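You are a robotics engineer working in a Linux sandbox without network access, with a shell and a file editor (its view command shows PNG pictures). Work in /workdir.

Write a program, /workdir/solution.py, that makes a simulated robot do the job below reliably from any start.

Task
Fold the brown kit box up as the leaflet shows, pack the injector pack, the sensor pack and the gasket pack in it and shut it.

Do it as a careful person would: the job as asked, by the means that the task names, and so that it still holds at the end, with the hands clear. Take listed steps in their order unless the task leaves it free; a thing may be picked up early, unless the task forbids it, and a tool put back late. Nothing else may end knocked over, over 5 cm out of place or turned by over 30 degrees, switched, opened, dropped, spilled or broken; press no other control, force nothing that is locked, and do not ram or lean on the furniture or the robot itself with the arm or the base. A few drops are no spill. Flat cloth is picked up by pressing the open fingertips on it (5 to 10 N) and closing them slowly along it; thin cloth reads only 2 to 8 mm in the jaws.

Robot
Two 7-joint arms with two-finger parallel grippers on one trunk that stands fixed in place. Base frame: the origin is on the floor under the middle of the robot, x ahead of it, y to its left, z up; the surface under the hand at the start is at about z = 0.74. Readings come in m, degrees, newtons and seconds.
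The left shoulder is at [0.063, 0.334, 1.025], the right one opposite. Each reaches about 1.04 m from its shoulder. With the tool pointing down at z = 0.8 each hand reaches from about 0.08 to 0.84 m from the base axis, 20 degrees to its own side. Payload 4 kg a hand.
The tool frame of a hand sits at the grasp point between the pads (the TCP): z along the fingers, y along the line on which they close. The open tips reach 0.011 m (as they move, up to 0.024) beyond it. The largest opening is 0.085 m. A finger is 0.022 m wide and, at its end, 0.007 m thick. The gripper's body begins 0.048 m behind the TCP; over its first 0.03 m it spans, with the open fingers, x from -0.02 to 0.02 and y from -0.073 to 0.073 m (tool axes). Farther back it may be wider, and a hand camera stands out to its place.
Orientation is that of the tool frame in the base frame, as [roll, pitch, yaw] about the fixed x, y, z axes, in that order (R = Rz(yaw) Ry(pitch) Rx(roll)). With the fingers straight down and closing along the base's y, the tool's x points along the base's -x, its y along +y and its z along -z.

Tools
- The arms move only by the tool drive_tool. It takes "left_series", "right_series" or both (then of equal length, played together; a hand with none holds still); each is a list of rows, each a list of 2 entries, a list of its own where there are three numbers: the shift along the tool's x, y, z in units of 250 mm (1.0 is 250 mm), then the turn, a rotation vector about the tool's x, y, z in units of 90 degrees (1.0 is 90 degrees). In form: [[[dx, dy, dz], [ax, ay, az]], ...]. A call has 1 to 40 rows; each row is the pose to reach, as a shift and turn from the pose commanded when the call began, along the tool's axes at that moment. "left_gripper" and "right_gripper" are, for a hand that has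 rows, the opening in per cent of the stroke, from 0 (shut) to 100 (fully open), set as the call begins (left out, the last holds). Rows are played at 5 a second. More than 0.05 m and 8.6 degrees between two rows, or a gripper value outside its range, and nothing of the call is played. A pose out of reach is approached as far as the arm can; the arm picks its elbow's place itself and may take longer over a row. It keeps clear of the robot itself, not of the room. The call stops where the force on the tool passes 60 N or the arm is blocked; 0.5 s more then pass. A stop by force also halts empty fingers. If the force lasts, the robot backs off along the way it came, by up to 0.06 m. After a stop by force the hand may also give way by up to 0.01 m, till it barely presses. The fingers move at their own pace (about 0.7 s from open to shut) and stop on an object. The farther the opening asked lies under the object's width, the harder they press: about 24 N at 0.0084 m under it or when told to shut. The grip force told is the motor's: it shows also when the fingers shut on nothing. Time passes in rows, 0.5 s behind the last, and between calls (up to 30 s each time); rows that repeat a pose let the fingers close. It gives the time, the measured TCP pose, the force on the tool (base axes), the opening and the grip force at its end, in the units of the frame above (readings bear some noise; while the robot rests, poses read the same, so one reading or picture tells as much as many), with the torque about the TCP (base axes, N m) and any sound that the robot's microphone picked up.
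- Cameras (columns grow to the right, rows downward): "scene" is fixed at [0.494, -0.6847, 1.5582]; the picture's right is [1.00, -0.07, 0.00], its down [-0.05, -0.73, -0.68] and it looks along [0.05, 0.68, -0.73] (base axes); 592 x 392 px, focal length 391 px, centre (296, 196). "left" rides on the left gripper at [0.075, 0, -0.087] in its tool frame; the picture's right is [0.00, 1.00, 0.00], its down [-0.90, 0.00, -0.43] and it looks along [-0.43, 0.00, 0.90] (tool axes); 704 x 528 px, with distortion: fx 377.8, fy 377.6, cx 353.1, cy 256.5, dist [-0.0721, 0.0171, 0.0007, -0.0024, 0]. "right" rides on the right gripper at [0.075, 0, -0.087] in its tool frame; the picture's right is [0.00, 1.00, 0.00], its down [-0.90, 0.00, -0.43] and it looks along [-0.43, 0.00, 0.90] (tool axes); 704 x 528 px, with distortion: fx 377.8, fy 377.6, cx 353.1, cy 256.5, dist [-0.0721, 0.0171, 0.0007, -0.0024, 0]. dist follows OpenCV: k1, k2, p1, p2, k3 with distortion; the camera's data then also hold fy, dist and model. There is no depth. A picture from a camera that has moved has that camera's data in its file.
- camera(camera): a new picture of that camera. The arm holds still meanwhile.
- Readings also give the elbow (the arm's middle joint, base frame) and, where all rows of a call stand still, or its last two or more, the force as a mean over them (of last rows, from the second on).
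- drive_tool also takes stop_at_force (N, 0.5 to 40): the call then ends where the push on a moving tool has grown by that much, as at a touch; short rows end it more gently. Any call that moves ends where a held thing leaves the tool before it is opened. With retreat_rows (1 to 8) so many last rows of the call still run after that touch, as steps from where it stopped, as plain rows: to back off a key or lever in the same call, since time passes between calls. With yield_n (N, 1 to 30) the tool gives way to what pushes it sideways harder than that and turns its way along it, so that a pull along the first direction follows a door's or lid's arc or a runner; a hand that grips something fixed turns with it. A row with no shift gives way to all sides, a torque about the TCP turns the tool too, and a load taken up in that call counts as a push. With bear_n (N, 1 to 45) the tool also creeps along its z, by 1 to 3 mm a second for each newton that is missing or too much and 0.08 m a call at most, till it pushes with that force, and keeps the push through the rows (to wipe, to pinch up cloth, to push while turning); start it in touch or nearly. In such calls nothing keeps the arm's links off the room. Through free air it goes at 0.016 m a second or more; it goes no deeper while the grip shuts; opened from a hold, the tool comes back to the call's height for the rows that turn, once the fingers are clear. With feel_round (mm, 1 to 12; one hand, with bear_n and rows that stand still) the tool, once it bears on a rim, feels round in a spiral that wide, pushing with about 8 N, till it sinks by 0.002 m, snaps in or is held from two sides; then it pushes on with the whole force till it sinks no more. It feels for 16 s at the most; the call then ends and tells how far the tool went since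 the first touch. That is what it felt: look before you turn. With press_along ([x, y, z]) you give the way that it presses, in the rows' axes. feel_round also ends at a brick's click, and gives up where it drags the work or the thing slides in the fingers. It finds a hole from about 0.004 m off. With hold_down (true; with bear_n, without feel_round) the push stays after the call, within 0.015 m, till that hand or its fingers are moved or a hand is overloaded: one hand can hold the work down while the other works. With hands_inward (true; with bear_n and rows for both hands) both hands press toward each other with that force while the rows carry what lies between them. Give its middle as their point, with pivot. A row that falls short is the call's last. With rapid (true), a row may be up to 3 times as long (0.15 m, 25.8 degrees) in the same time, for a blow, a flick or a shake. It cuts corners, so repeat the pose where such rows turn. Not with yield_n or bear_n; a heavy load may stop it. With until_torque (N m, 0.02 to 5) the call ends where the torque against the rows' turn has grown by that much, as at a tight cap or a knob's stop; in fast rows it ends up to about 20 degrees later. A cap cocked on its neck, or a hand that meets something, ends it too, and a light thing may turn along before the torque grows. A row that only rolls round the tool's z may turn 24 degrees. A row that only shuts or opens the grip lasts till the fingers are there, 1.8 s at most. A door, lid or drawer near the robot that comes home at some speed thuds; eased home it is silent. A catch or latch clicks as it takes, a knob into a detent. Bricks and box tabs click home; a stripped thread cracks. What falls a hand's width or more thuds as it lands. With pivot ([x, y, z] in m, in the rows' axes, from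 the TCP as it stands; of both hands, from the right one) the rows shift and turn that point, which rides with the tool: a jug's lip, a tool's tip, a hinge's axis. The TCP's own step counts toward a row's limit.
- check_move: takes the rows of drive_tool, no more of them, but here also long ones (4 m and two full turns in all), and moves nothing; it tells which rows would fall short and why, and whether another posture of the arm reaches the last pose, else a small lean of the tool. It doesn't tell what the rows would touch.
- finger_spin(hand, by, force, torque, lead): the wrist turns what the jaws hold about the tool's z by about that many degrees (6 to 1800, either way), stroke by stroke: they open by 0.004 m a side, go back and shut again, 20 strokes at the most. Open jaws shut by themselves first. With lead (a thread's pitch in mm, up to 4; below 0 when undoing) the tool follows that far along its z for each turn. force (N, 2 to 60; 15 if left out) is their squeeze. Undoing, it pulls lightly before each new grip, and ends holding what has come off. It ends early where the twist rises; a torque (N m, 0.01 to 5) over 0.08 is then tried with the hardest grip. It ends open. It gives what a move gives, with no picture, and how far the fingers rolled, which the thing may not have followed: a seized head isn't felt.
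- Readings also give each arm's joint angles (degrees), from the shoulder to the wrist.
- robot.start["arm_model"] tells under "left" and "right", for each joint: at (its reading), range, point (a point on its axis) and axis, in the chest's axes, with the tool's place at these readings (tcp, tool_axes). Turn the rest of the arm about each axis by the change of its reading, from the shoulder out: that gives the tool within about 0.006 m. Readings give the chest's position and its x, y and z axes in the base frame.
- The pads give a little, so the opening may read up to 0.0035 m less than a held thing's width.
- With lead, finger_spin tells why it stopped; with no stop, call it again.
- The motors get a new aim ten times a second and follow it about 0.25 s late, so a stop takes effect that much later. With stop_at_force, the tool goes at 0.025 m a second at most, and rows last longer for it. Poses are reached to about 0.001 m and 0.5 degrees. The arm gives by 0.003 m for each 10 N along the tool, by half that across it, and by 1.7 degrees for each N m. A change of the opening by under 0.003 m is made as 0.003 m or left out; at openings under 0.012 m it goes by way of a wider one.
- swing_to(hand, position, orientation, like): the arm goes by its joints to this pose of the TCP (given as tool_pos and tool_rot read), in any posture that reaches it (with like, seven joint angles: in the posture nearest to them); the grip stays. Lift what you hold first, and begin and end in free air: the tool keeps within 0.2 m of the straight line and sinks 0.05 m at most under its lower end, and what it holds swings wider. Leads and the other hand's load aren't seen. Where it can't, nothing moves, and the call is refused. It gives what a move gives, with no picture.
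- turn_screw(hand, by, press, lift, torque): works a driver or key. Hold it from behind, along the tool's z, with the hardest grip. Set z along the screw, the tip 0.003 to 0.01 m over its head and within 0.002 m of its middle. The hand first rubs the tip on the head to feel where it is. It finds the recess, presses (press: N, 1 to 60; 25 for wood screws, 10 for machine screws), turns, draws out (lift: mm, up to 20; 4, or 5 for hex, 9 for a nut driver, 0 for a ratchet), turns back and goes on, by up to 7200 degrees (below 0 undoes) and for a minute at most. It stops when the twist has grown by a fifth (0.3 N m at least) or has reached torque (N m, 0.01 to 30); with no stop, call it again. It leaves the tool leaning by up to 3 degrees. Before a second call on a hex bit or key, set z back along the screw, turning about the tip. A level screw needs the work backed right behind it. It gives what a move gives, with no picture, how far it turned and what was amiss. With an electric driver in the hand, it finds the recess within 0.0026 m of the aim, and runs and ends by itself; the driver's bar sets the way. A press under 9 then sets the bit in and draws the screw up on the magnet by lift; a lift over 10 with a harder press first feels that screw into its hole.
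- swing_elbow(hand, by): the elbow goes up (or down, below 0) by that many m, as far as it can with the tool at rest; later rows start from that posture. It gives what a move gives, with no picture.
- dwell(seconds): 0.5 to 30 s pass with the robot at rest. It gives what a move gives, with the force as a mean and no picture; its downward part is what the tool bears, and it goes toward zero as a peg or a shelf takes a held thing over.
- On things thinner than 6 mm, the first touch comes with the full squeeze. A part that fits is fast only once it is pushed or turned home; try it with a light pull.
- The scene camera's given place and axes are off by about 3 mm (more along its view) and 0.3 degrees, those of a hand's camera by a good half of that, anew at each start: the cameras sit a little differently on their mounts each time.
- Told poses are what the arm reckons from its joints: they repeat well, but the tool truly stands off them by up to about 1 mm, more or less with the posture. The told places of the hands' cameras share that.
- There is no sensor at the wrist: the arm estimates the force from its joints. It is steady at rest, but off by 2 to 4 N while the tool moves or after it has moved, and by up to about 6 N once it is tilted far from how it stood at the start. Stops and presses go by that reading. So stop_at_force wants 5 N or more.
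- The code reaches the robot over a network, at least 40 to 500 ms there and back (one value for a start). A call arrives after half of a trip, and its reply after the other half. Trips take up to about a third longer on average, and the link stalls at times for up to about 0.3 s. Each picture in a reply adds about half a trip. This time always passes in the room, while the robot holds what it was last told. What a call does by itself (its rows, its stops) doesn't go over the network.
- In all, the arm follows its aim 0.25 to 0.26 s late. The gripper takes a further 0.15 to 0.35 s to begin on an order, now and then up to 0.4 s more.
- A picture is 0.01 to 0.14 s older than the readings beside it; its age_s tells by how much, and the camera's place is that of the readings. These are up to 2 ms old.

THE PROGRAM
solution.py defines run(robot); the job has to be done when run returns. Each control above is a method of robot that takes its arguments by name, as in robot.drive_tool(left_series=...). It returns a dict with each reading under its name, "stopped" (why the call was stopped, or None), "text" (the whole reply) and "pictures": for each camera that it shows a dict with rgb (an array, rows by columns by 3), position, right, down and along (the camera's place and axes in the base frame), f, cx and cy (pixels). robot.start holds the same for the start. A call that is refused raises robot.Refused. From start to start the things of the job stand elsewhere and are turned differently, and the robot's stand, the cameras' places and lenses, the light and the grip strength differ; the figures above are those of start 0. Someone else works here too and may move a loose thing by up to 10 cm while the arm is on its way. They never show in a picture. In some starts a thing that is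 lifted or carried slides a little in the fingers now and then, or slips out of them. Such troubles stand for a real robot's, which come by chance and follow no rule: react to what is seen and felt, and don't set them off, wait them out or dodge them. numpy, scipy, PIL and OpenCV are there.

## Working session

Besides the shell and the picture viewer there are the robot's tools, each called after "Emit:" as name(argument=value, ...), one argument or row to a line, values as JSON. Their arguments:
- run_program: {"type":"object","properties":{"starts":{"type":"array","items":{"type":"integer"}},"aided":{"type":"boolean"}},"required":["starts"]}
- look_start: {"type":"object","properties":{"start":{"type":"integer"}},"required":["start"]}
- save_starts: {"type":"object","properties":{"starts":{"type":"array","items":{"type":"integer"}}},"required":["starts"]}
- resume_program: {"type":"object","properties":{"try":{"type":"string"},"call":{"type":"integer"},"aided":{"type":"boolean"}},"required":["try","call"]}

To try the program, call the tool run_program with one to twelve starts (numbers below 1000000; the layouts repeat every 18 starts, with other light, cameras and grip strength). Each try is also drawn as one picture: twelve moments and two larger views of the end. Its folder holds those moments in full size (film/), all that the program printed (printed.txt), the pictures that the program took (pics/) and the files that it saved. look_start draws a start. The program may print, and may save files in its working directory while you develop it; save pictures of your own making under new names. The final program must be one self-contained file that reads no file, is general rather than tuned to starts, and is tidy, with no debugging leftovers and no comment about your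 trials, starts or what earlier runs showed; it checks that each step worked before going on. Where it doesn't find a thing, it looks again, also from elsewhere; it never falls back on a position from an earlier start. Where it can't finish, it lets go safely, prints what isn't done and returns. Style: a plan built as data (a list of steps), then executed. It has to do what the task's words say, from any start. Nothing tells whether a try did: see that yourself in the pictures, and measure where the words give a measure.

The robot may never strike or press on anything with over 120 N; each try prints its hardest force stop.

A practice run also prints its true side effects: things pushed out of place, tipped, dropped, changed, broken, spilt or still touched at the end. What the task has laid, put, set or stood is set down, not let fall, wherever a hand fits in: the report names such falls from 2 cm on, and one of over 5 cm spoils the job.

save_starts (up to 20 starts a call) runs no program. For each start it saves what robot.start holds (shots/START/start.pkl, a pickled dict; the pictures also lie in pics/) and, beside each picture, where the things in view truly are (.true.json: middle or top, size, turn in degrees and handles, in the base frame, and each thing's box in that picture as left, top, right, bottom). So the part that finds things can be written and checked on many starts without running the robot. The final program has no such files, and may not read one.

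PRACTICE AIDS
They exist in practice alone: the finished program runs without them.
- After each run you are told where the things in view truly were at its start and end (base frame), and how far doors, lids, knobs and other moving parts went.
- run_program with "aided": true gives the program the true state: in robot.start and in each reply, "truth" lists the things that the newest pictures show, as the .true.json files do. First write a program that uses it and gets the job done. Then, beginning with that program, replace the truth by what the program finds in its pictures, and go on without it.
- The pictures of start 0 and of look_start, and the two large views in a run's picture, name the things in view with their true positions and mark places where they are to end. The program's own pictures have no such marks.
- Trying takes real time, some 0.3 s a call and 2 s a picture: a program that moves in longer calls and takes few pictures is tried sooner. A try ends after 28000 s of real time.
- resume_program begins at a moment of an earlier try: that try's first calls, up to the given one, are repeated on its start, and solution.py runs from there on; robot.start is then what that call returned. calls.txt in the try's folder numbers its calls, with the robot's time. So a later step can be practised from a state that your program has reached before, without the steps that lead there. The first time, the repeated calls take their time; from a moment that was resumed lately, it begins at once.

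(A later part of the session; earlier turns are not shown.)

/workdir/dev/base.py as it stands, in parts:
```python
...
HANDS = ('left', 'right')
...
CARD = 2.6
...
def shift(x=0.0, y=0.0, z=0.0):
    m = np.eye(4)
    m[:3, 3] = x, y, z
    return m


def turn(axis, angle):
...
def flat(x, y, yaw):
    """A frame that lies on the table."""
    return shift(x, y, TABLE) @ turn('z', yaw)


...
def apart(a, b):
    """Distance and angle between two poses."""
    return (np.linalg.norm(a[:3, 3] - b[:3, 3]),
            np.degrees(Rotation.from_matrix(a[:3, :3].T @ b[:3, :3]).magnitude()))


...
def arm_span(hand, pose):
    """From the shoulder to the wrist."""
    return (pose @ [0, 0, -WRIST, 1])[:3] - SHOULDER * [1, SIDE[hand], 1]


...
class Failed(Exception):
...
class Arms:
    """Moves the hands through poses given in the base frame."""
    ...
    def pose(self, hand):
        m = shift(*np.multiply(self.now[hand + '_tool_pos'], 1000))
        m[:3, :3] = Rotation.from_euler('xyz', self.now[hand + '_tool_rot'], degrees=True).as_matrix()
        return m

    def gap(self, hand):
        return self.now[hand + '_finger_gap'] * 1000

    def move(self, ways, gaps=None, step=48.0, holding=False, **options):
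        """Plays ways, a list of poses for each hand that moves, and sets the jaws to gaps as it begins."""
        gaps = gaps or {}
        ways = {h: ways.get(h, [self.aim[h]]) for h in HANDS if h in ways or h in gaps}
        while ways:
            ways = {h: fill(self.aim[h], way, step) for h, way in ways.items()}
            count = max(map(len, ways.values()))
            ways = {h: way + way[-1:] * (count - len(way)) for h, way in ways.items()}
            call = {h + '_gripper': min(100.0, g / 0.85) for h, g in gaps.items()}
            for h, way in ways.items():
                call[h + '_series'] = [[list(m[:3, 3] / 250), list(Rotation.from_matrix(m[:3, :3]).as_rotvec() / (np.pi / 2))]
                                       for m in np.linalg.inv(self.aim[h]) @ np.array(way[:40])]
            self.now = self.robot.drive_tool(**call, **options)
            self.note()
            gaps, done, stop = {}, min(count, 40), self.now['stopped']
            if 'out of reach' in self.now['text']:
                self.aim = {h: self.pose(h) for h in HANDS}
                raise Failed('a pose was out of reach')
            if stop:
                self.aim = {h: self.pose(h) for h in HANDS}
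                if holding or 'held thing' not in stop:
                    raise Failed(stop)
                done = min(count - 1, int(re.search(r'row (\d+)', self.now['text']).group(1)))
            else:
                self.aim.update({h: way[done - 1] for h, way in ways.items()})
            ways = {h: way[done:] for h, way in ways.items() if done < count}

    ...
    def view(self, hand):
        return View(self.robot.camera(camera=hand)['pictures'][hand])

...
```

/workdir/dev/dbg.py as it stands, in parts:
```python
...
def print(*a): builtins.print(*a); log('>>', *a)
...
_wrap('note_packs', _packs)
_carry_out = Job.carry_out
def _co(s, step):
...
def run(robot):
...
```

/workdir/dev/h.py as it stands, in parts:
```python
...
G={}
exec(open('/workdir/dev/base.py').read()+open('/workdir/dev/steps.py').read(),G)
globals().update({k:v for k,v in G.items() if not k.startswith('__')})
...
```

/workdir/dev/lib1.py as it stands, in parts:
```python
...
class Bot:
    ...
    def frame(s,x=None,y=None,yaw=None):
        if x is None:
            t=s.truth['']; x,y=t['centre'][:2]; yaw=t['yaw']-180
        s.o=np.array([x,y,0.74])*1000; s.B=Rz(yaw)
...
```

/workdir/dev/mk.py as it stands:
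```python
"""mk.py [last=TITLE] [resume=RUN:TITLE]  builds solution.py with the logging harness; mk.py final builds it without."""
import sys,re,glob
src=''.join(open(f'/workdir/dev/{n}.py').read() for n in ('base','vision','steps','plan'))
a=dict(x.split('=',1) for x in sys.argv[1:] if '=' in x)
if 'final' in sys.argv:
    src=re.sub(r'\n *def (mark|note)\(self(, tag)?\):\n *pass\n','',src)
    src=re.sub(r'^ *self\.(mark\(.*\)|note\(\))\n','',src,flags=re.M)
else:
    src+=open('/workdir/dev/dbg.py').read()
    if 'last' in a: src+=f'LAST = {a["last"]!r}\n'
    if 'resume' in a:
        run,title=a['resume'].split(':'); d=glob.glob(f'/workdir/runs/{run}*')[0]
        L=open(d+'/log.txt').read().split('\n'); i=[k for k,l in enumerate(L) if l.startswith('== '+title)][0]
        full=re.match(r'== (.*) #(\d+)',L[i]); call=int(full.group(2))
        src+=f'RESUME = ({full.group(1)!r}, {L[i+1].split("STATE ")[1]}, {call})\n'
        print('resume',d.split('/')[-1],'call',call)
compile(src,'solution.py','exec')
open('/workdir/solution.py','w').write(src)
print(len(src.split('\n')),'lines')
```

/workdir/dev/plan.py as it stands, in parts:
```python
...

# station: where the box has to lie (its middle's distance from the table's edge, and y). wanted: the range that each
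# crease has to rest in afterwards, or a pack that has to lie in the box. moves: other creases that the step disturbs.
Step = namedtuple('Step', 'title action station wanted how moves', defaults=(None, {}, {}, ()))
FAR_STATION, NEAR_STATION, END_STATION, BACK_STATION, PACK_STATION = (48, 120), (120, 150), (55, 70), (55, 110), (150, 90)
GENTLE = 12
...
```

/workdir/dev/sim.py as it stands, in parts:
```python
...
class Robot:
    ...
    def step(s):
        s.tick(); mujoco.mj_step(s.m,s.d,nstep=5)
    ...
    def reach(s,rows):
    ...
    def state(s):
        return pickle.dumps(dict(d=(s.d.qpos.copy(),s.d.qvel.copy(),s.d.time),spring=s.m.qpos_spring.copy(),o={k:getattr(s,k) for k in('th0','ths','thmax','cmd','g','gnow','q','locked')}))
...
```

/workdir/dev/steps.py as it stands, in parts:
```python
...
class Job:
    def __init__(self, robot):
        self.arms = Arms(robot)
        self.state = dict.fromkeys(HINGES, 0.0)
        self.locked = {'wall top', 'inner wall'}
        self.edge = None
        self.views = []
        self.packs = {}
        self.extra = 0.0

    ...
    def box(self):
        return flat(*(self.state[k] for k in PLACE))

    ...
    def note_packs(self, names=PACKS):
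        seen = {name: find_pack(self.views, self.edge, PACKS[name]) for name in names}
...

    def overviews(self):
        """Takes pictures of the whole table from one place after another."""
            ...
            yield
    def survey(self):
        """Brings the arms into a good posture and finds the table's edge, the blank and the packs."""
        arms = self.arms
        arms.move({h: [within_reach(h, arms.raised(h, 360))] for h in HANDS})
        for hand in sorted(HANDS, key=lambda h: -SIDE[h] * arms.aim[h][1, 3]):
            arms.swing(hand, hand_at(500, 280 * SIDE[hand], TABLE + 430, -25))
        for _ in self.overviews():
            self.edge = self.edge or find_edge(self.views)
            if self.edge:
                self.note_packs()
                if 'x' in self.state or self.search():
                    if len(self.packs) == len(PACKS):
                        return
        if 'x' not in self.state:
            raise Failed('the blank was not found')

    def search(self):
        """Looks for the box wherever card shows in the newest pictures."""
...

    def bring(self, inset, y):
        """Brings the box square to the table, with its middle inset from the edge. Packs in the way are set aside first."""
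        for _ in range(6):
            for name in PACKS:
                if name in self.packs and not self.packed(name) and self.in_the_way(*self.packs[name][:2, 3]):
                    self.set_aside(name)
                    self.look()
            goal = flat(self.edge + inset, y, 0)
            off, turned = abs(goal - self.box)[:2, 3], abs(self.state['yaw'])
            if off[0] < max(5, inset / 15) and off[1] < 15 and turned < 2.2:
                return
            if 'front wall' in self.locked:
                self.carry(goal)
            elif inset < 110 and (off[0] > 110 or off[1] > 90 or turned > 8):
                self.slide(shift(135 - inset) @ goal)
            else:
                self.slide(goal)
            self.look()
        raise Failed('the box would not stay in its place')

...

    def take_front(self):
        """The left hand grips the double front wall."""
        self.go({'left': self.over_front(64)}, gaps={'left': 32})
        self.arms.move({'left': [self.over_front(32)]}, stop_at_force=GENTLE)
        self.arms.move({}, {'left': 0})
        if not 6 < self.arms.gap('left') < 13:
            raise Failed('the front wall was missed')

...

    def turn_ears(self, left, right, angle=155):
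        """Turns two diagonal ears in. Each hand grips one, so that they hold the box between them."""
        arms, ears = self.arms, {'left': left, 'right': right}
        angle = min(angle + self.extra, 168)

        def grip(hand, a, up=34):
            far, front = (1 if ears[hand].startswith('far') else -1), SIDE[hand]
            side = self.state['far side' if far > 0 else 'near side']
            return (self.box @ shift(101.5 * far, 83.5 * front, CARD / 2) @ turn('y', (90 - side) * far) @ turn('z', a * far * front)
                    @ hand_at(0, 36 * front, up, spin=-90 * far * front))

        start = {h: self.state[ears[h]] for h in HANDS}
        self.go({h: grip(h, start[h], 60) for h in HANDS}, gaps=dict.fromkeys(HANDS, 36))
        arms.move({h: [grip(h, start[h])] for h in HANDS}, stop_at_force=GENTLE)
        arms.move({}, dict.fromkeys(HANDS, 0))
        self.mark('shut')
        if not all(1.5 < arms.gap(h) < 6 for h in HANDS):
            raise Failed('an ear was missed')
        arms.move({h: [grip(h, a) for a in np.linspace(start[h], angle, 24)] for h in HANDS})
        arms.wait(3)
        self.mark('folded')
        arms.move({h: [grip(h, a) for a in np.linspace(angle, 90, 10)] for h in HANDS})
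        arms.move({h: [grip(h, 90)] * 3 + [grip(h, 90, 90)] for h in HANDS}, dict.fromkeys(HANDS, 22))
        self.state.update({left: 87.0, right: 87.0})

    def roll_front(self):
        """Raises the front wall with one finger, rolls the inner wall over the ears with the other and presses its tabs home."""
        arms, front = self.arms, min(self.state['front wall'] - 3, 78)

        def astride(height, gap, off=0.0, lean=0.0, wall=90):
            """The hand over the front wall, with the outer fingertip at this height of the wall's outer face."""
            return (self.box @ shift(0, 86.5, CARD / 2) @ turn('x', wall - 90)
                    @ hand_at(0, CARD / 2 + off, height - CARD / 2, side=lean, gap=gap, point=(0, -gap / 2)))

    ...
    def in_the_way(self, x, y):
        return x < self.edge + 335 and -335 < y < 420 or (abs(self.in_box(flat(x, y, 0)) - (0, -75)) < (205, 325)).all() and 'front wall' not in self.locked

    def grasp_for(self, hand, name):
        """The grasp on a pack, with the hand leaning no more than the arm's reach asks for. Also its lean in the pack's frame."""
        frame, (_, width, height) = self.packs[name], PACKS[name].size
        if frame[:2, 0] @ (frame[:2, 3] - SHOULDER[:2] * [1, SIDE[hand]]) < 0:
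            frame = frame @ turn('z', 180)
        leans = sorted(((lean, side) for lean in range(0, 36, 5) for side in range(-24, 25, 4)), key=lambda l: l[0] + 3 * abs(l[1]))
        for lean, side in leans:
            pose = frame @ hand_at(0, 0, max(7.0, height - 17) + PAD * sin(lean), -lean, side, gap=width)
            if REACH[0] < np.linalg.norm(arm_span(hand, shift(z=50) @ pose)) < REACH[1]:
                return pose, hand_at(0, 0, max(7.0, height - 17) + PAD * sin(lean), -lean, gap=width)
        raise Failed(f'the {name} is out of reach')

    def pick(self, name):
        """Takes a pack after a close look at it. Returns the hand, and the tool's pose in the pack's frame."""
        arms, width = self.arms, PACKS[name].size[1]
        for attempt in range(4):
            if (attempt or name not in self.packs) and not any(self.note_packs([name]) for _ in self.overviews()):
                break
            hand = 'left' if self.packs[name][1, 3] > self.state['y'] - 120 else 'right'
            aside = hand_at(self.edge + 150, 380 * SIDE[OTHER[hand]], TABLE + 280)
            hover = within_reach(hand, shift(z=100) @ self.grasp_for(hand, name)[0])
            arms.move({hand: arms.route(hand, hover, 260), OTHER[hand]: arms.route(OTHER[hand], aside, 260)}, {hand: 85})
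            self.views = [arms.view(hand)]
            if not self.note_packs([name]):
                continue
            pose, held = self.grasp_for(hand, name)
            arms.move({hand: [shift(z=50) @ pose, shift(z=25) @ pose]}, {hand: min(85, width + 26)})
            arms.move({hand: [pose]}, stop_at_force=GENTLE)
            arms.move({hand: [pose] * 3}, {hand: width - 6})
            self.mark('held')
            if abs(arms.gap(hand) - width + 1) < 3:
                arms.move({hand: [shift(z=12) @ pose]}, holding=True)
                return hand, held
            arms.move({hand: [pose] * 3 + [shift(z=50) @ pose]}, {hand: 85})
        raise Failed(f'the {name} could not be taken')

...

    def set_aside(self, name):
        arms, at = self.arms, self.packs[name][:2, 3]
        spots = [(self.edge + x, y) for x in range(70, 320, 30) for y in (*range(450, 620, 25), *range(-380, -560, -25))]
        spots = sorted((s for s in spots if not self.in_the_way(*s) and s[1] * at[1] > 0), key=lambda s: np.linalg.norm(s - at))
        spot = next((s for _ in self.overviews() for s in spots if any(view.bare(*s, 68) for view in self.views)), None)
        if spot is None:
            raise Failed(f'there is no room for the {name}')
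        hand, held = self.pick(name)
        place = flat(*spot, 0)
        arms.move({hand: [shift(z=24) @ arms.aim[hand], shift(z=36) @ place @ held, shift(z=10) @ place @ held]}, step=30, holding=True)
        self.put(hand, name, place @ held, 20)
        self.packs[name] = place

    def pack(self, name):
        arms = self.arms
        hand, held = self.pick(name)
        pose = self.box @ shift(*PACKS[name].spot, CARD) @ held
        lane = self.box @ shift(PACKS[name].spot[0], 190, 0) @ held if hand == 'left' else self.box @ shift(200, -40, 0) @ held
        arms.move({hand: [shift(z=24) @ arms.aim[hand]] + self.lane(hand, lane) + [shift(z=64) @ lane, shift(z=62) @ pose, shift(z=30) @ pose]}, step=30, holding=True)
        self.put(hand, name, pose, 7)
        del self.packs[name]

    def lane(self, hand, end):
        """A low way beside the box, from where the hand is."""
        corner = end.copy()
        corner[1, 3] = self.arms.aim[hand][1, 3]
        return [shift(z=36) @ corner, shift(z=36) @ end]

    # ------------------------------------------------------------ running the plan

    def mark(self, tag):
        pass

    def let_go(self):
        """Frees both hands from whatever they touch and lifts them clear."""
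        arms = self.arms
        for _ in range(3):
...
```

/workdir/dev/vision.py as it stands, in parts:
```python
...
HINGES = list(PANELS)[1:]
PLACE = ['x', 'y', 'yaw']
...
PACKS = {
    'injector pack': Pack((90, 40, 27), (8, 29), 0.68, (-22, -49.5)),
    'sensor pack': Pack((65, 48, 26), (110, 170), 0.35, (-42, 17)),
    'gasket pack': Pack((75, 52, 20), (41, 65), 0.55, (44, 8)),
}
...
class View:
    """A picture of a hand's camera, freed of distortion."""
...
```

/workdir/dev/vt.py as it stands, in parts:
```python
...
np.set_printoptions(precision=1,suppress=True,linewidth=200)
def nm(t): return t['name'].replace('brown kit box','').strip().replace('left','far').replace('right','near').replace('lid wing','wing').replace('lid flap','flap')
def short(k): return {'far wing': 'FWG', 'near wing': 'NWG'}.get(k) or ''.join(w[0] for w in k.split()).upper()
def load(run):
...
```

```bash
cd /workdir && cat > dev/fake.py <<'E'
"""Dry run: poses only, with the arm's kinematics, for reach and for plain errors."""
import sys,inspect,pickle,json,glob
exec(''.join(open(f'/workdir/dev/{n}.py').read() for n in ('base','vision','steps','plan')))
exec(open('/workdir/dev/kin.py').read())
np.set_printoptions(precision=0,suppress=True,linewidth=200)
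EDGES=json.load(open('/workdir/dev/edges.json')) if glob.glob('/workdir/dev/edges.json') else {}
class R:
    class Refused(Exception): pass
    def __init__(s,n):
        s.start=dict(pickle.load(open(f'/workdir/shots/{n}/start.pkl','rb'))); s.now=dict(s.start); s.t=0; s.step=''; s.bad={}
        s.P={h:Arms(s).pose(h) for h in HANDS}; s.g={h:85. for h in HANDS}; s.calls=0
    def reply(s):
        r=dict(stopped=None,text='',time=s.t); s.calls+=1; s.t+=.4
        for h in HANDS:
            r[h+'_tool_pos']=s.P[h][:3,3]/1000; r[h+'_tool_rot']=Rotation.from_matrix(s.P[h][:3,:3]).as_euler('xyz',degrees=True)
            names=[f.function for f in inspect.stack(0)[:8]]; g=s.g[h]
            if g==0: g=3 if 'turn_ears' in names else 9 if ('take_front' in names or 'roll_front' in names) else 0
            elif 'pick' in names or 'pack' in names or 'set_aside' in names: g=g+5
            r[h+'_finger_gap']=g/1000
        return r
    def check(s,h,p):
        d=np.linalg.norm(arm_span(h,p))
        if not 250<d<730:
            names=[f.function for f in inspect.stack(0) if f.function not in('check','drive_tool','move','go','carry_out','run','<module>')]
            k=(s.step,h,'/'.join(names[:2])); s.bad[k]=max(s.bad.get(k,490),d,key=lambda x:abs(x-490))
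    def drive_tool(s,**k):
        n=0
        for h in HANDS:
            if h+'_gripper' in k: s.g[h]=k[h+'_gripper']*.85; assert 0<=k[h+'_gripper']<=100
            rows=k.get(h+'_series')
            if rows:
                assert len(rows)<=40; last=p0=s.P[h]; n=len(rows)
                for d,a in rows:
                    m=shift(*np.multiply(d,250)); m[:3,:3]=Rotation.from_rotvec(np.multiply(a,np.pi/2)).as_matrix(); p=p0@m
                    dd,aa=apart(last,p); assert dd<=50 and aa<=8.6,(dd,aa); last=p; s.check(h,p)
                s.P[h]=last
        s.t+=n*.2+.5
        return s.reply()
    def swing_to(s,hand,position,orientation,like):
        m=shift(*np.multiply(position,1000)); m[:3,:3]=Rotation.from_euler('xyz',orientation,degrees=True).as_matrix(); s.P[hand]=m; s.check(hand,m); s.t+=8; return s.reply()
    def dwell(s,seconds): s.t+=seconds; return s.reply()
class V:
    def bare(s,x,y,r): return all(np.linalg.norm(f[:2,3]-(x,y))>r+45 for f in W['packs'].values())
Arms.view=lambda s,h:V()
W={}
def find_edge(v): return W['edge']
def find_box(v,e,st,a=(),b=()): return dict(st,fit=1)
def find_pack(v,e,p): return W['packs'][[n for n in PACKS if PACKS[n] is p][0]]
def _search(s): s.state.update(W['box']); return True
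Job.search=_search
_put=Job.put
def put(s,hand,name,pose,room):
    _put(s,hand,name,pose,room); W['packs'][name]=flat(pose[0,3],pose[1,3],0); W['log'].append(f'{name[:3]}>{pose[:2,3]}')
Job.put=put
_co=Job.carry_out
def co(s,step): s.arms.robot.step=step.title; _co(s,step)
Job.carry_out=co
for n in map(int,sys.argv[1:] or range(18)):
    T={}
    for f in glob.glob(f'/workdir/shots/{n}/pics/*.true.json'):
        d=json.load(open(f)); T.update({t['name']:t for t in d})
    c=T['brown kit box']; W.update(log=[],edge=EDGES[str(n)],box=dict(x=c['centre'][0]*1000,y=c['centre'][1]*1000,yaw=c['yaw']%360-180),packs={k:flat(T[k]['centre'][0]*1000,T[k]['centre'][1]*1000,T[k]['yaw']) for k in PACKS})
    r=R(n); print('---',n,'edge',W['edge']); run(r); print(f'   t={r.t:.0f} calls={r.calls}',*W['log'])
    for k,v in r.bad.items(): print('    ',*k,round(v))
E
python3 - <<'E'
exec(open('/workdir/dev/vt.py').read())
import json
out={}
for n in range(18):
    st=pickle.load(open(f'/workdir/shots/{n}/start.pkl','rb'))
    V=[View(st['pictures'][h]) for h in HANDS if h in st['pictures']]
    out[n]=find_edge(V)
    print(n,out[n],end=' | ')
json.dump(out,open('/workdir/dev/edges.json','w'))
E
```

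```text
0 400.0 | 1 352.0 | 2 352.0 | 3 402.0 | 4 298.0 | 5 350.0 | 6 302.0 | 7 450.0 | 8 402.0 | 9 400.0 | 10 354.0 | 11 352.0 | 12 398.0 | 13 352.0 | 14 388.0 | 15 450.0 | 16 400.0 | 17 398.0 | 
```

```bash
cd /workdir && time python3 dev/fake.py 2>&1 | cut -c1-220
```

```text
Traceback (most recent call last):
  File "/workdir/dev/fake.py", line 61, in <module>
    d=json.load(open(f)); T.update({t['name']:t for t in d})
                                    ~^^^^^^^^
TypeError: string indices must be integers, not 'str'
real	0m0.535s
user	0m0.486s
sys	0m0.062s
```

```bash
cd /workdir && sed -i "s/for t in d})/for t in (d if isinstance(d,list) else d['things'])})/" dev/fake.py && time python3 dev/fake.py 2>&1 | cut -c1-220
```

```text
--- 0 edge 400.0
Traceback (most recent call last):
  File "/workdir/dev/fake.py", line 63, in <module>
    r=R(n); print('---',n,'edge',W['edge']); run(r); print(f'   t={r.t:.0f} calls={r.calls}',*W['log'])
                                             ~~~^^^
  File "<string>", line 964, in run
  File "/workdir/dev/fake.py", line 56, in co
    def co(s,step): s.arms.robot.step=step.title; _co(s,step)
                                                  ~~~^^^^^^^^
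  File "<string>", line 900, in carry_out
  File "<string>", line 468, in survey
  File "<string>", line 459, in overviews
  File "<string>", line 448, in take_views
  File "<string>", line 434, in go
  File "<string>", line 430, in height
  File "<string>", line 231, in panel_frames
  File "<string>", line 231, in <genexpr>
KeyError: 'x'
real	0m0.421s
user	0m0.550s
sys	0m0.050s
```

```bash
cd /workdir && python3 - <<'E'
import re
p='dev/steps.py'; s=open(p).read()
s=s.replace("self.state = dict.fromkeys(HINGES, 0.0)","self.state = dict.fromkeys(PLACE + HINGES, 0.0)")
s=s.replace("""        for _ in self.overviews():
            self.edge = self.edge or find_edge(self.views)
            if self.edge:
                self.note_packs()
                if 'x' in self.state or self.search():
                    if len(self.packs) == len(PACKS):
                        return
        if 'x' not in self.state:
            raise Failed('the blank was not found')
""","""        found = False
        for _ in self.overviews():
            self.edge = self.edge or find_edge(self.views)
            if self.edge:
                self.note_packs()
                found = found or self.search()
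                if found and len(self.packs) == len(PACKS):
                    return
        if not found:
            raise Failed('the blank was not found')
""")
open(p,'w').write(s)
E
time python3 dev/fake.py 2>&1 | cut -c1-220
```

```text
--- 0 edge 400.0
The box is folded, packed and shut.
   t=418 calls=144 inj>[528.  40.] sen>[508. 107.] gas>[594.  98.]
     pack the gasket pack right pack/co 795
--- 1 edge 352.0
The box is folded, packed and shut.
   t=439 calls=154 gas>[ 482. -405.] inj>[480.  40.] sen>[460. 107.] gas>[546.  98.]
     pack the gasket pack right pack/co 754
--- 2 edge 352.0
The box is folded, packed and shut.
   t=456 calls=164 inj>[572. 475.] sen>[452. 450.] inj>[480.  40.] sen>[460. 107.] gas>[546.  98.]
     pack the gasket pack right pack/co 754
--- 3 edge 402.0
The box is folded, packed and shut.
   t=437 calls=154 sen>[562. 450.] inj>[526.  40.] sen>[510. 107.] gas>[596.  98.]
     pack the gasket pack right pack/co 797
--- 4 edge 298.0
The box is folded, packed and shut.
   t=435 calls=154 sen>[458. 450.] inj>[426.  40.] sen>[406. 107.] gas>[492.  98.]
--- 5 edge 350.0
The box is folded, packed and shut.
   t=443 calls=154 gas>[ 540. -380.] inj>[476.  40.] sen>[458. 107.] gas>[544.  98.]
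     pack the gasket pack right pack/co 752
--- 6 edge 302.0
The box is folded, packed and shut.
   t=438 calls=154 sen>[402. 450.] inj>[430.  40.] sen>[410. 107.] gas>[496.  98.]
--- 7 edge 450.0
The box is folded, packed and shut.
   t=440 calls=154 inj>[580. 475.] inj>[578.  40.] sen>[558. 107.] gas>[644.  98.]
     turn two ears in right turn_ears/co 757
     pack the gasket pack right pack/co 839
--- 8 edge 402.0
The box is folded, packed and shut.
   t=458 calls=164 inj>[682. 450.] sen>[502. 450.] inj>[530.  40.] sen>[510. 107.] gas>[596.  98.]
     pack the gasket pack right pack/co 797
--- 9 edge 400.0
The box is folded, packed and shut.
   t=438 calls=154 gas>[ 470. -380.] inj>[528.  40.] sen>[508. 107.] gas>[594.  98.]
     pack the gasket pack right pack/co 795
--- 10 edge 354.0
The box is folded, packed and shut.
   t=437 calls=154 sen>[484. 500.] inj>[482.  40.] sen>[462. 107.] gas>[548.  98.]
     pack the gasket pack right pack/co 756
--- 11 edge 352.0
The box is folded, packed and shut.
   t=459 calls=164 sen>[422. 525.] gas>[ 542. -380.] inj>[480.  40.] sen>[460. 107.] gas>[546.  98.]
     pack the gasket pack right pack/co 754
--- 12 edge 398.0
The box is folded, packed and shut.
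   t=418 calls=144 inj>[520.  40.] sen>[506. 107.] gas>[588.  98.]
     pack the gasket pack right pack/co 744
--- 13 edge 352.0
The box is folded, packed and shut.
   t=455 calls=164 inj>[572. 475.] sen>[452. 450.] inj>[480.  40.] sen>[460. 107.] gas>[546.  98.]
     pack the gasket pack right pack/co 754
--- 14 edge 388.0
The box is folded, packed and shut.
   t=459 calls=164 inj>[668. 450.] sen>[458. 450.] inj>[516.  40.] sen>[496. 107.] gas>[582.  98.]
     pack the gasket pack right pack/co 785
--- 15 edge 450.0
The box is folded, packed and shut.
   t=458 calls=164 inj>[670. 450.] sen>[550. 450.] inj>[578.  40.] sen>[558. 107.] gas>[644.  98.]
     turn two ears in right turn_ears/co 757
     pack the gasket pack right pack/co 839
--- 16 edge 400.0
The box is folded, packed and shut.
   t=443 calls=154 sen>[620. 475.] inj>[528.  40.] sen>[508. 107.] gas>[594.  98.]
     pack the gasket pack right pack/co 795
--- 17 edge 398.0
The box is folded, packed and shut.
   t=438 calls=154 sen>[558. 450.] inj>[526.  40.] sen>[506. 107.] gas>[592.  98.]
     pack the gasket pack right pack/co 793
real	0m17.130s
user	0m16.629s
sys	0m0.192s
```

```bash
cd /workdir && python3 - <<'E'
p='dev/steps.py'; s=open(p).read()
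s=s.replace("""    def bring(self, inset, y):
        \"\"\"Brings the box square to the table, with its middle inset from the edge. Packs in the way are set aside first.\"\"\"
""","""    def bring(self, inset, *ys):
        \"\"\"Brings the box square to the table, with its middle inset from the edge. Packs in the way are set aside first.\"\"\"
        y = np.interp(self.edge, (300, 450), ys)
""")
s=s.replace("x < self.edge + 335 and -335 < y < 420 or","x < self.edge + 335 and -345 < y < 410 or")
old=s[s.index("    def pack(self, name):"):s.index("    # ------------------------------------------------------------ running the plan")]
new='''    def pack(self, name):
        """Carries a pack low, round the lid, and sets it down in the box."""
        arms, (u, v) = self.arms, PACKS[name].spot
        hand, held = self.pick(name)
        if held[2, 2] > -0.999:
            self.put_aside(hand, held, name, self.packs[name][:2, 3] - (110, 0))
            hand, held = self.pick(name)
        pose = self.box @ shift(u, v, CARD) @ held
        lane = self.box @ (shift(u, 190) if hand == 'left' else shift(154, -30) @ turn('x', 20)) @ held
        corner = shift(y=arms.aim[hand][1, 3] - lane[1, 3]) @ lane
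        way = [(24, arms.aim[hand]), (38, corner), (38, lane), (70, lane), (62, pose), (30, pose)]
        arms.move({hand: [shift(z=z) @ p for z, p in way]}, step=30, holding=True)
        self.put(hand, name, pose, 7)
        del self.packs[name]

'''
s=s.replace(old,new)
old=s[s.index("    def set_aside(self, name):"):s.index("    def pack(self, name):")]
new='''    def set_aside(self, name):
        """Moves a pack to the nearest bare place that is out of the way and easy to reach."""
        arms, at = self.arms, self.packs[name][:2, 3]
        spots = [(x, y) for x in np.arange(self.edge + 85, 720, 25) for y in (*range(440, 620, 20), *range(-380, -560, -20))]
        spots = sorted((s for s in spots if not self.in_the_way(*s) and s[1] * at[1] > 0), key=lambda s: np.linalg.norm(s - at))
        spot = next((s for _ in self.overviews() for s in spots if any(view.bare(*s, 68) for view in self.views)), None)
        if spot is None:
            raise Failed(f'there is no room for the {name}')
        hand, held = self.pick(name)
        place = flat(*spot, 0)
        arms.move({hand: [shift(z=24) @ arms.aim[hand], shift(z=36) @ place @ held, shift(z=10) @ place @ held]}, step=30, holding=True)
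        self.put(hand, name, place @ held, 20)
        self.packs[name] = place

'''
s=s.replace(old,new)
s=s.replace("""        hand, held = self.pick(name)
        if held[2, 2] > -0.999:
            self.put_aside(hand, held, name, self.packs[name][:2, 3] - (110, 0))
            hand, held = self.pick(name)
""","""        if name in self.packs and self.grasp_for(self.hand_for(name), name)[1][2, 2] > -0.999:
            self.set_aside(name)
        hand, held = self.pick(name, 0)
""")
s=s.replace("""    def grasp_for(self, hand, name):
        \"\"\"The grasp on a pack, with the hand leaning no more than the arm's reach asks for. Also its lean in the pack's frame.\"\"\"
""","""    def hand_for(self, name):
        return 'left' if self.packs[name][1, 3] > self.state['y'] - 120 else 'right'

    def grasp_for(self, hand, name, most=35):
        \"\"\"The grasp on a pack, with the hand leaning no more than the arm's reach asks for. Also that grasp in the pack's frame.\"\"\"
""")
s=s.replace("for lean in range(0, 36, 5)","for lean in range(0, most + 1, 5)")
s=s.replace("def pick(self, name):","def pick(self, name, lean=35):")
s=s.replace("hand = 'left' if self.packs[name][1, 3] > self.state['y'] - 120 else 'right'\n            aside","hand = self.hand_for(name)\n            aside")
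s=s.replace("pose, held = self.grasp_for(hand, name)","pose, held = self.grasp_for(hand, name, lean)")
open(p,'w').write(s)
p='dev/plan.py'; s=open(p).read()
s=s.replace("FAR_STATION, NEAR_STATION, END_STATION, BACK_STATION, PACK_STATION = (48, 120), (120, 150), (55, 70), (55, 110), (150, 90)",
"""FAR_STATION, NEAR_STATION, END_STATION = (48, 120, 120), (120, 150, 70), (55, 70, 70)
BACK_STATION, PACK_STATION = (55, 110, 70), (130, 70, 40)""")
s=s.replace("(its middle's distance from the table's edge, and y)","(its middle's distance from the table's edge, and its y at a near and at a far table)")
open(p,'w').write(s)
E
time python3 dev/fake.py 2>&1 | grep -v "is folded" | cut -c1-220; python3 dev/mk.py
```

```text
--- 0 edge 400.0
   t=427 calls=148 gas>[ 610. -420.] inj>[508.   1.] sen>[488.  67.] gas>[574.  58.]
--- 1 edge 352.0
   t=439 calls=154 gas>[ 437. -420.] inj>[460.  10.] sen>[440.  77.] gas>[526.  68.]
--- 2 edge 352.0
   t=456 calls=164 inj>[537. 440.] sen>[437. 500.] inj>[460.  10.] sen>[440.  77.] gas>[526.  68.]
--- 3 edge 402.0
   t=443 calls=157 sen>[537. 460.] inj>[708. 440.] inj>[510.   0.] sen>[490.  67.] gas>[576.  58.]
--- 4 edge 298.0
   t=435 calls=154 sen>[483. 440.] inj>[406.  21.] sen>[386.  87.] gas>[472.  78.]
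--- 5 edge 350.0
   t=457 calls=163 gas>[ 560. -380.] inj>[683. 520.] inj>[458.  11.] sen>[438.  77.] gas>[524.  68.]
--- 6 edge 302.0
   t=439 calls=154 sen>[437. 460.] inj>[410.  20.] sen>[390.  87.] gas>[476.  78.]
--- 7 edge 450.0
   t=429 calls=148 inj>[560. 440.] inj>[558.  -9.] sen>[538.  57.] gas>[624.  48.]
--- 8 edge 402.0
   t=446 calls=158 inj>[687. 440.] sen>[512. 440.] inj>[510.   0.] sen>[490.  67.] gas>[576.  58.]
--- 9 edge 400.0
   t=427 calls=148 gas>[ 485. -400.] inj>[508.   1.] sen>[488.  67.] gas>[574.  58.]
--- 10 edge 354.0
   t=417 calls=144 inj>[462.  10.] sen>[442.  76.] gas>[528.  67.]
--- 11 edge 352.0
   t=458 calls=164 sen>[437. 520.] gas>[ 537. -380.] inj>[460.  10.] sen>[440.  77.] gas>[526.  68.]
--- 12 edge 398.0
   t=441 calls=156 inj>[702. 540.] inj>[506.   1.] sen>[486.  67.] gas>[ 704. -380.] gas>[572.  58.]
--- 13 edge 352.0
   t=456 calls=164 inj>[687. 480.] sen>[487. 440.] inj>[460.  10.] sen>[440.  77.] gas>[526.  68.]
--- 14 edge 388.0
   t=458 calls=164 inj>[673. 440.] sen>[473. 440.] inj>[496.   3.] sen>[476.  69.] gas>[562.  60.]
--- 15 edge 450.0
   t=447 calls=158 inj>[685. 440.] sen>[560. 440.] inj>[558.  -9.] sen>[538.  57.] gas>[624.  48.]
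--- 16 edge 400.0
   t=433 calls=148 sen>[635. 460.] inj>[508.   1.] sen>[488.  67.] gas>[574.  58.]
--- 17 edge 398.0
   t=427 calls=148 sen>[483. 480.] inj>[506.   1.] sen>[486.  67.] gas>[572.  58.]
1066 lines
real	0m17.298s
user	0m16.359s
sys	0m0.247s
```

Emit:
run_program(
  starts=[4,7,12,2],
  aided=true,
)

```text
start 4: the program ran to its end; ended at 488 s after 192 calls; force stops 0; side effects: none; picture: runs/034_start4/film.png
truly, at the start (base frame, m): brown kit box middle [0.49, 0.054, 0.741], turned -171.0 degrees; injector pack middle [0.664, 0.347, 0.753], turned -114.0 degrees; brown kit box inside top [0.491, 0.052, 0.743], turned -171.0 degrees; sensor pack middle [0.432, 0.339, 0.753], turned -147.0 degrees; gasket pack middle [0.506, -0.424, 0.75], turned -170.0 degrees; brown kit box inner wall middle [0.465, 0.224, 0.741], turned to -0.0 degrees (shut 90.0, open 0.0); brown kit box wall top middle [0.469, 0.195, 0.741], turned to -0.0 degrees (shut 90.0, open 0.0); brown kit box front wall middle [0.474, 0.166, 0.741], turned to -0.0 degrees (shut 90.0, open 0.0); brown kit box left front ear middle [0.6, 0.184, 0.741], turned to -0.0 degrees (shut 90.0, open 0.0); brown kit box right back ear middle [0.38, -0.077, 0.741], turned to 0.0 degrees (shut 90.0, open 0.0); brown kit box back wall middle [0.507, -0.058, 0.741], turned to -0.0 degrees (shut 90.0, open 0.0); brown kit box right lid wing middle [0.407, -0.186, 0.741], turned to 0.0 degrees (shut 90.0, open 0.0); brown kit box lid middle [0.523, -0.165, 0.741], turned to 0.0 degrees (shut 90.0, open 0.0); brown kit box right front ear middle [0.347, 0.146, 0.741], turned to -0.0 degrees (shut 90.0, open 0.0); brown kit box right side middle [0.364, 0.035, 0.741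], turned to 0.0 degrees (shut 90.0, open 0.0); brown kit box left side middle [0.617, 0.073, 0.741], turned to 0.0 degrees (shut 90.0, open 0.0)
truly, at the end (base frame, m): brown kit box middle [0.355, 0.108, 0.742], turned -180.0 degrees; injector pack middle [0.664, 0.347, 0.753], turned -114.0 degrees; brown kit box inside top [0.355, 0.107, 0.743], turned -180.0 degrees; sensor pack middle [0.511, 0.442, 0.753], turned -180.0 degrees; gasket pack middle [0.506, -0.424, 0.75], turned -170.0 degrees; brown kit box wall top middle [0.355, 0.192, 0.795], turned to 89.1 degrees (shut 90.0, open 0.0); brown kit box inner wall middle [0.355, 0.188, 0.769], turned to 90.1 degrees (shut 90.0, open 0.0); brown kit box front wall middle [0.355, 0.195, 0.768], turned to 89.5 degrees (shut 90.0, open 0.0); brown kit box right lid wing middle [0.26, -0.117, 0.762], turned to 97.1 degrees (shut 90.0, open 0.0); brown kit box left side middle [0.456, 0.108, 0.768], turned to 89.4 degrees (shut 90.0, open 0.0); brown kit box right back ear middle [0.283, 0.023, 0.768], turned to 86.3 degrees (shut 90.0, open 0.0); brown kit box right side middle [0.254, 0.108, 0.768], turned to 90.7 degrees (shut 90.0, open 0.0); brown kit box left back ear middle [0.427, 0.024, 0.768], turned to 87.3 degrees (shut 90.0, open 0.0); brown kit box lid middle [0.355, -0.113, 0.741], turned to -0.0 degrees (shut 90.0, open 0.0); brown kit box back wall middle [0.355, -0.005, 0.741], turned to -0.0 degrees (shut 90.0, open 0.0); brown kit box lid flap middle [0.355, -0.206, 0.76], turned to 58.6 degrees (shut 90.0, open 0.0)
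truly, parts that move: brown kit box inner wall turns from 90 (shut) to 0 (open) degrees: -0 at the start, -0 to 107.8 on the way, 90.1 at the end; brown kit box wall top turns from 90 (shut) to 0 (open) degrees: -0 at the start, -0 to 98.6 on the way, 89.1 at the end; brown kit box front wall turns from 90 (shut) to 0 (open) degrees: -0 at the start, -0 to 90.6 on the way, 89.5 at the end; brown kit box left front ear turns from 90 (shut) to 0 (open) degrees: -0 at the start, -45.4 to 154.3 on the way, 89.6 at the end; brown kit box right back ear turns from 90 (shut) to 0 (open) degrees: 0 at the start, -66.3 to 150 on the way, 86.3 at the end; brown kit box back wall turns from 90 (shut) to 0 (open) degrees: -0 at the start, -0.1 to 0.1 on the way, -0 at the end; brown kit box right lid wing turns from 90 (shut) to 0 (open) degrees: 0 at the start, 0 to 168.8 on the way, 97.1 at the end; brown kit box lid turns from 90 (shut) to 0 (open) degrees: 0 at the start, -0.1 to 0.1 on the way, -0 at the end
start the back wall: a pose was out of reach
start the back wall: a pose was out of reach
start the back wall: a pose was out of reach
start the back wall: a pose was out of reach
Stopped (start the back wall). Not done: start the back wall; fold the back wall up; pack the injector pack; pack the sensor pack; pack the gasket pack; shut the lid

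start 7: the program ran to its end; ended at 774 s after 338 calls; force stops 0; side effects: none; picture: runs/034_start7/film.png
truly, at the start (base frame, m): brown kit box middle [0.652, 0.139, 0.741], turned 155.0 degrees; injector pack middle [0.673, 0.398, 0.753], turned 2.0 degrees; brown kit box inside top [0.651, 0.137, 0.743], turned 155.0 degrees; sensor pack middle [0.688, 0.514, 0.753], turned 125.0 degrees; gasket pack middle [0.678, -0.451, 0.75], turned -79.0 degrees; brown kit box lid flap middle [0.515, -0.156, 0.741], turned to 0.0 degrees (shut 90.0, open 0.0); brown kit box right lid wing middle [0.451, -0.016, 0.741], turned to 0.0 degrees (shut 90.0, open 0.0); brown kit box lid middle [0.559, -0.062, 0.741], turned to 0.0 degrees (shut 90.0, open 0.0); brown kit box right back ear middle [0.488, 0.091, 0.741], turned to 0.0 degrees (shut 90.0, open 0.0); brown kit box right front ear middle [0.583, 0.295, 0.741], turned to -0.0 degrees (shut 90.0, open 0.0); brown kit box back wall middle [0.604, 0.036, 0.741], turned to -0.0 degrees (shut 90.0, open 0.0); brown kit box left lid wing middle [0.664, -0.114, 0.741], turned to 0.0 degrees (shut 90.0, open 0.0); brown kit box right side middle [0.535, 0.193, 0.741], turned to 0.0 degrees (shut 90.0, open 0.0); brown kit box left back ear middle [0.721, -0.017, 0.741], turned to 0.0 degrees (shut 90.0, open 0.0)
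truly, at the end (base frame, m): brown kit box middle [0.581, 0.069, 0.741], turned 180.0 degrees; injector pack middle [0.562, 0.015, 0.756], turned -1.0 degrees; brown kit box inside top [0.581, 0.067, 0.743], turned 180.0 degrees; sensor pack middle [0.54, 0.081, 0.756], turned 180.0 degrees; gasket pack middle [0.628, 0.071, 0.753], turned -2.0 degrees; brown kit box lid flap middle [0.58, -0.013, 0.949], turned to 68.8 degrees (shut 90.0, open 0.0); brown kit box lid middle [0.58, -0.043, 0.863], turned to 47.1 degrees (shut 90.0, open 0.0); brown kit box left lid wing middle [0.677, -0.023, 0.864], turned to 91.1 degrees (shut 90.0, open 0.0); brown kit box right lid wing middle [0.485, -0.022, 0.864], turned to 93.6 degrees (shut 90.0, open 0.0); brown kit box wall top middle [0.581, 0.152, 0.795], turned to 86.7 degrees (shut 90.0, open 0.0); brown kit box inner wall middle [0.581, 0.149, 0.769], turned to 92.5 degrees (shut 90.0, open 0.0); brown kit box front wall middle [0.581, 0.156, 0.768], turned to 89.5 degrees (shut 90.0, open 0.0); brown kit box left front ear middle [0.654, 0.152, 0.768], turned to 89.6 degrees (shut 90.0, open 0.0); brown kit box left back ear middle [0.653, -0.016, 0.768], turned to 87.3 degrees (shut 90.0, open 0.0); brown kit box back wall middle [0.58, -0.035, 0.762], turned to 49.3 degrees (shut 90.0, open 0.0); brown kit box right back ear middle [0.508, -0.015, 0.768], turned to 87.4 degrees (shut 90.0, open 0.0)
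truly, parts that move: brown kit box lid flap turns from 90 (shut) to 0 (open) degrees: 0 at the start, 0 to 116.6 on the way, 68.8 at the end; brown kit box right lid wing turns from 90 (shut) to 0 (open) degrees: 0 at the start, 0 to 165.6 on the way, 93.6 at the end; brown kit box lid turns from 90 (shut) to 0 (open) degrees: 0 at the start, -2.1 to 82.3 on the way, 47.1 at the end; brown kit box right back ear turns from 90 (shut) to 0 (open) degrees: 0 at the start, -65.4 to 151.9 on the way, 87.4 at the end; brown kit box right front ear turns from 90 (shut) to 0 (open) degrees: -0 at the start, -68.1 to 152.3 on the way, 89.6 at the end; brown kit box back wall turns from 90 (shut) to 0 (open) degrees: -0 at the start, -0.1 to 90.5 on the way, 49.3 at the end; brown kit box left lid wing turns from 90 (shut) to 0 (open) degrees: 0 at the start, 0 to 165.6 on the way, 91.1 at the end; brown kit box right side turns from 90 (shut) to 0 (open) degrees: 0 at the start, 0 to 157.8 on the way, 90.3 at the end
fold the near side up: not yet right: near side
shut the lid: not yet right: back wall, lid
shut the lid: not yet right: back wall, lid
shut the lid: not yet right: back wall, lid
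shut the lid: not yet right: back wall, lid
Stopped (shut the lid). Not done: shut the lid

start 12: the program ran to its end; ended at 293 s after 138 calls; force stops 0; side effects: none; picture: runs/034_start12/film.png
truly, at the start (base frame, m): brown kit box middle [0.624, 0.131, 0.741], turned 176.0 degrees; injector pack middle [0.844, 0.421, 0.753], turned -167.0 degrees; brown kit box inside top [0.624, 0.13, 0.743], turned 176.0 degrees; sensor pack middle [0.659, 0.431, 0.753], turned -175.0 degrees; gasket pack middle [0.825, -0.277, 0.75], turned -11.0 degrees; brown kit box right lid wing middle [0.491, -0.085, 0.741], turned to 0.0 degrees (shut 90.0, open 0.0); brown kit box lid flap middle [0.602, -0.193, 0.741], turned to 0.0 degrees (shut 90.0, open 0.0); brown kit box lid middle [0.609, -0.09, 0.741], turned to 0.0 degrees (shut 90.0, open 0.0); brown kit box right back ear middle [0.488, 0.028, 0.741], turned to 0.0 degrees (shut 90.0, open 0.0); brown kit box back wall middle [0.616, 0.018, 0.741], turned to -0.0 degrees (shut 90.0, open 0.0); brown kit box left lid wing middle [0.726, -0.101, 0.741], turned to 0.0 degrees (shut 90.0, open 0.0); brown kit box right front ear middle [0.503, 0.252, 0.741], turned to -0.0 degrees (shut 90.0, open 0.0); brown kit box inner wall middle [0.635, 0.303, 0.741], turned to -0.0 degrees (shut 90.0, open 0.0); brown kit box wall top middle [0.633, 0.274, 0.741], turned to -0.0 degrees (shut 90.0, open 0.0); brown kit box front wall middle [0.631, 0.244, 0.741], turned to -0.0 degrees (shut 90.0, open 0.0); brown kit box left back ear middle [0.744, 0.01, 0.741], turned to 0.0 degrees (shut 90.0, open 0.0)
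truly, at the end (base frame, m): brown kit box middle [0.516, 0.096, 0.742], turned -178.0 degrees; injector pack middle [0.844, 0.421, 0.753], turned -167.0 degrees; brown kit box inside top [0.516, 0.094, 0.743], turned -178.0 degrees; sensor pack middle [0.659, 0.431, 0.753], turned -175.0 degrees; gasket pack middle [0.825, -0.277, 0.75], turned -11.0 degrees; brown kit box left back ear middle [0.604, -0.005, 0.771], turned to 45.4 degrees (shut 90.0, open 0.0); brown kit box left side middle [0.621, 0.1, 0.768], turned to 82.6 degrees (shut 90.0, open 0.0); brown kit box right front ear middle [0.429, 0.195, 0.77], turned to 47.2 degrees (shut 90.0, open 0.0); brown kit box back wall middle [0.521, -0.018, 0.742], turned to -0.1 degrees (shut 90.0, open 0.0); brown kit box right side middle [0.412, 0.091, 0.768], turned to 84.5 degrees (shut 90.0, open 0.0); brown kit box left lid wing middle [0.621, -0.125, 0.762], turned to 92.5 degrees (shut 90.0, open 0.0); brown kit box front wall middle [0.511, 0.209, 0.742], turned to 0.1 degrees (shut 90.0, open 0.0); brown kit box wall top middle [0.51, 0.239, 0.742], turned to 0.1 degrees (shut 90.0, open 0.0); brown kit box lid middle [0.525, -0.125, 0.741], turned to 0.1 degrees (shut 90.0, open 0.0); brown kit box inner wall middle [0.509, 0.268, 0.742], turned to 0.1 degrees (shut 90.0, open 0.0); brown kit box right back ear middle [0.401, -0.017, 0.766], turned to -32.6 degrees (shut 90.0, open 0.0)
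truly, parts that move: brown kit box right lid wing turns from 90 (shut) to 0 (open) degrees: 0 at the start, 0 to 168.9 on the way, 96.5 at the end; brown kit box lid flap turns from 90 (shut) to 0 (open) degrees: 0 at the start, 0 to 0.1 on the way, 0.1 at the end; brown kit box lid turns from 90 (shut) to 0 (open) degrees: 0 at the start, 0 to 0.3 on the way, 0.1 at the end; brown kit box right back ear turns from 90 (shut) to 0 (open) degrees: 0 at the start, -63.1 to 0 on the way, -32.6 at the end; brown kit box back wall turns from 90 (shut) to 0 (open) degrees: -0 at the start, -0.2 to 0.3 on the way, -0.1 at the end; brown kit box left lid wing turns from 90 (shut) to 0 (open) degrees: 0 at the start, 0 to 162.5 on the way, 92.5 at the end; brown kit box right front ear turns from 90 (shut) to 0 (open) degrees: -0 at the start, -63.1 to 89.8 on the way, 47.2 at the end; brown kit box inner wall turns from 90 (shut) to 0 (open) degrees: -0 at the start, -0 to 0.1 on the way, 0.1 at the end
turn two ears in: a pose was out of reach
turn two ears in: a pose was out of reach
turn two ears in: a pose was out of reach
turn two ears in: a pose was out of reach
Stopped (turn two ears in). Not done: turn two ears in; turn the other ears in; crease the tuck flap; fold the front wall up; roll the inner wall in; take the front as locked; start the back wall; fold the back wall up; pack the injector pack; pack the sensor pack; pack the gasket pack; shut the lid

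start 2: the program ran to its end; ended at 471 s after 249 calls; force stops 0; side effects: none; picture: runs/034_start2/film.png
truly, at the start (base frame, m): brown kit box middle [0.482, -0.012, 0.741], turned 172.0 degrees; injector pack middle [0.635, 0.38, 0.753], turned -179.0 degrees; brown kit box inside top [0.482, -0.014, 0.743], turned 172.0 degrees; sensor pack middle [0.482, 0.262, 0.753], turned -149.0 degrees; gasket pack middle [0.682, -0.446, 0.75], turned -115.0 degrees; brown kit box lid middle [0.453, -0.231, 0.741], turned to 0.0 degrees (shut 90.0, open 0.0); brown kit box inner wall middle [0.505, 0.159, 0.741], turned to -0.0 degrees (shut 90.0, open 0.0); brown kit box left lid wing middle [0.569, -0.25, 0.741], turned to 0.0 degrees (shut 90.0, open 0.0); brown kit box back wall middle [0.468, -0.124, 0.741], turned to -0.0 degrees (shut 90.0, open 0.0); brown kit box wall top middle [0.501, 0.13, 0.741], turned to -0.0 degrees (shut 90.0, open 0.0); brown kit box left back ear middle [0.595, -0.14, 0.741], turned to 0.0 degrees (shut 90.0, open 0.0); brown kit box lid flap middle [0.44, -0.334, 0.741], turned to 0.0 degrees (shut 90.0, open 0.0); brown kit box front wall middle [0.497, 0.1, 0.741], turned to -0.0 degrees (shut 90.0, open 0.0); brown kit box right front ear middle [0.37, 0.116, 0.741], turned to -0.0 degrees (shut 90.0, open 0.0); brown kit box right lid wing middle [0.336, -0.219, 0.741], turned to 0.0 degrees (shut 90.0, open 0.0); brown kit box right back ear middle [0.341, -0.107, 0.741], turned to 0.0 degrees (shut 90.0, open 0.0)
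truly, at the end (base frame, m): brown kit box middle [0.483, 0.064, 0.741], turned 180.0 degrees; injector pack middle [0.635, 0.38, 0.753], turned -179.0 degrees; brown kit box inside top [0.483, 0.062, 0.743], turned 180.0 degrees; sensor pack middle [0.515, 0.439, 0.753], turned 180.0 degrees; gasket pack middle [0.682, -0.446, 0.75], turned -115.0 degrees
truly, parts that move: brown kit box lid turns from 90 (shut) to 0 (open) degrees: 0 at the start, -2 to 5.7 on the way, -0.3 at the end; brown kit box inner wall turns from 90 (shut) to 0 (open) degrees: -0 at the start, -0 to 109.3 on the way, 91.5 at the end; brown kit box left lid wing turns from 90 (shut) to 0 (open) degrees: 0 at the start, 0 to 165.2 on the way, 94.2 at the end; brown kit box back wall turns from 90 (shut) to 0 (open) degrees: -0 at the start, -0.2 to 87.6 on the way, 34.1 at the end; brown kit box wall top turns from 90 (shut) to 0 (open) degrees: -0 at the start, -0 to 98.4 on the way, 87.7 at the end; brown kit box left back ear turns from 90 (shut) to 0 (open) degrees: 0 at the start, -48.4 to 148.5 on the way, 85.5 at the end; brown kit box lid flap turns from 90 (shut) to 0 (open) degrees: 0 at the start, 0 to 107.9 on the way, 59.5 at the end; brown kit box front wall turns from 90 (shut) to 0 (open) degrees: -0 at the start, -0 to 90.5 on the way, 89.5 at the end
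pack the injector pack: the injector pack could not be taken
pack the injector pack: the injector pack could not be taken
pack the injector pack: the injector pack could not be taken
pack the injector pack: the injector pack could not be taken
Stopped (pack the injector pack). Not done: pack the injector pack; pack the sensor pack; pack the gasket pack; shut the lid
```

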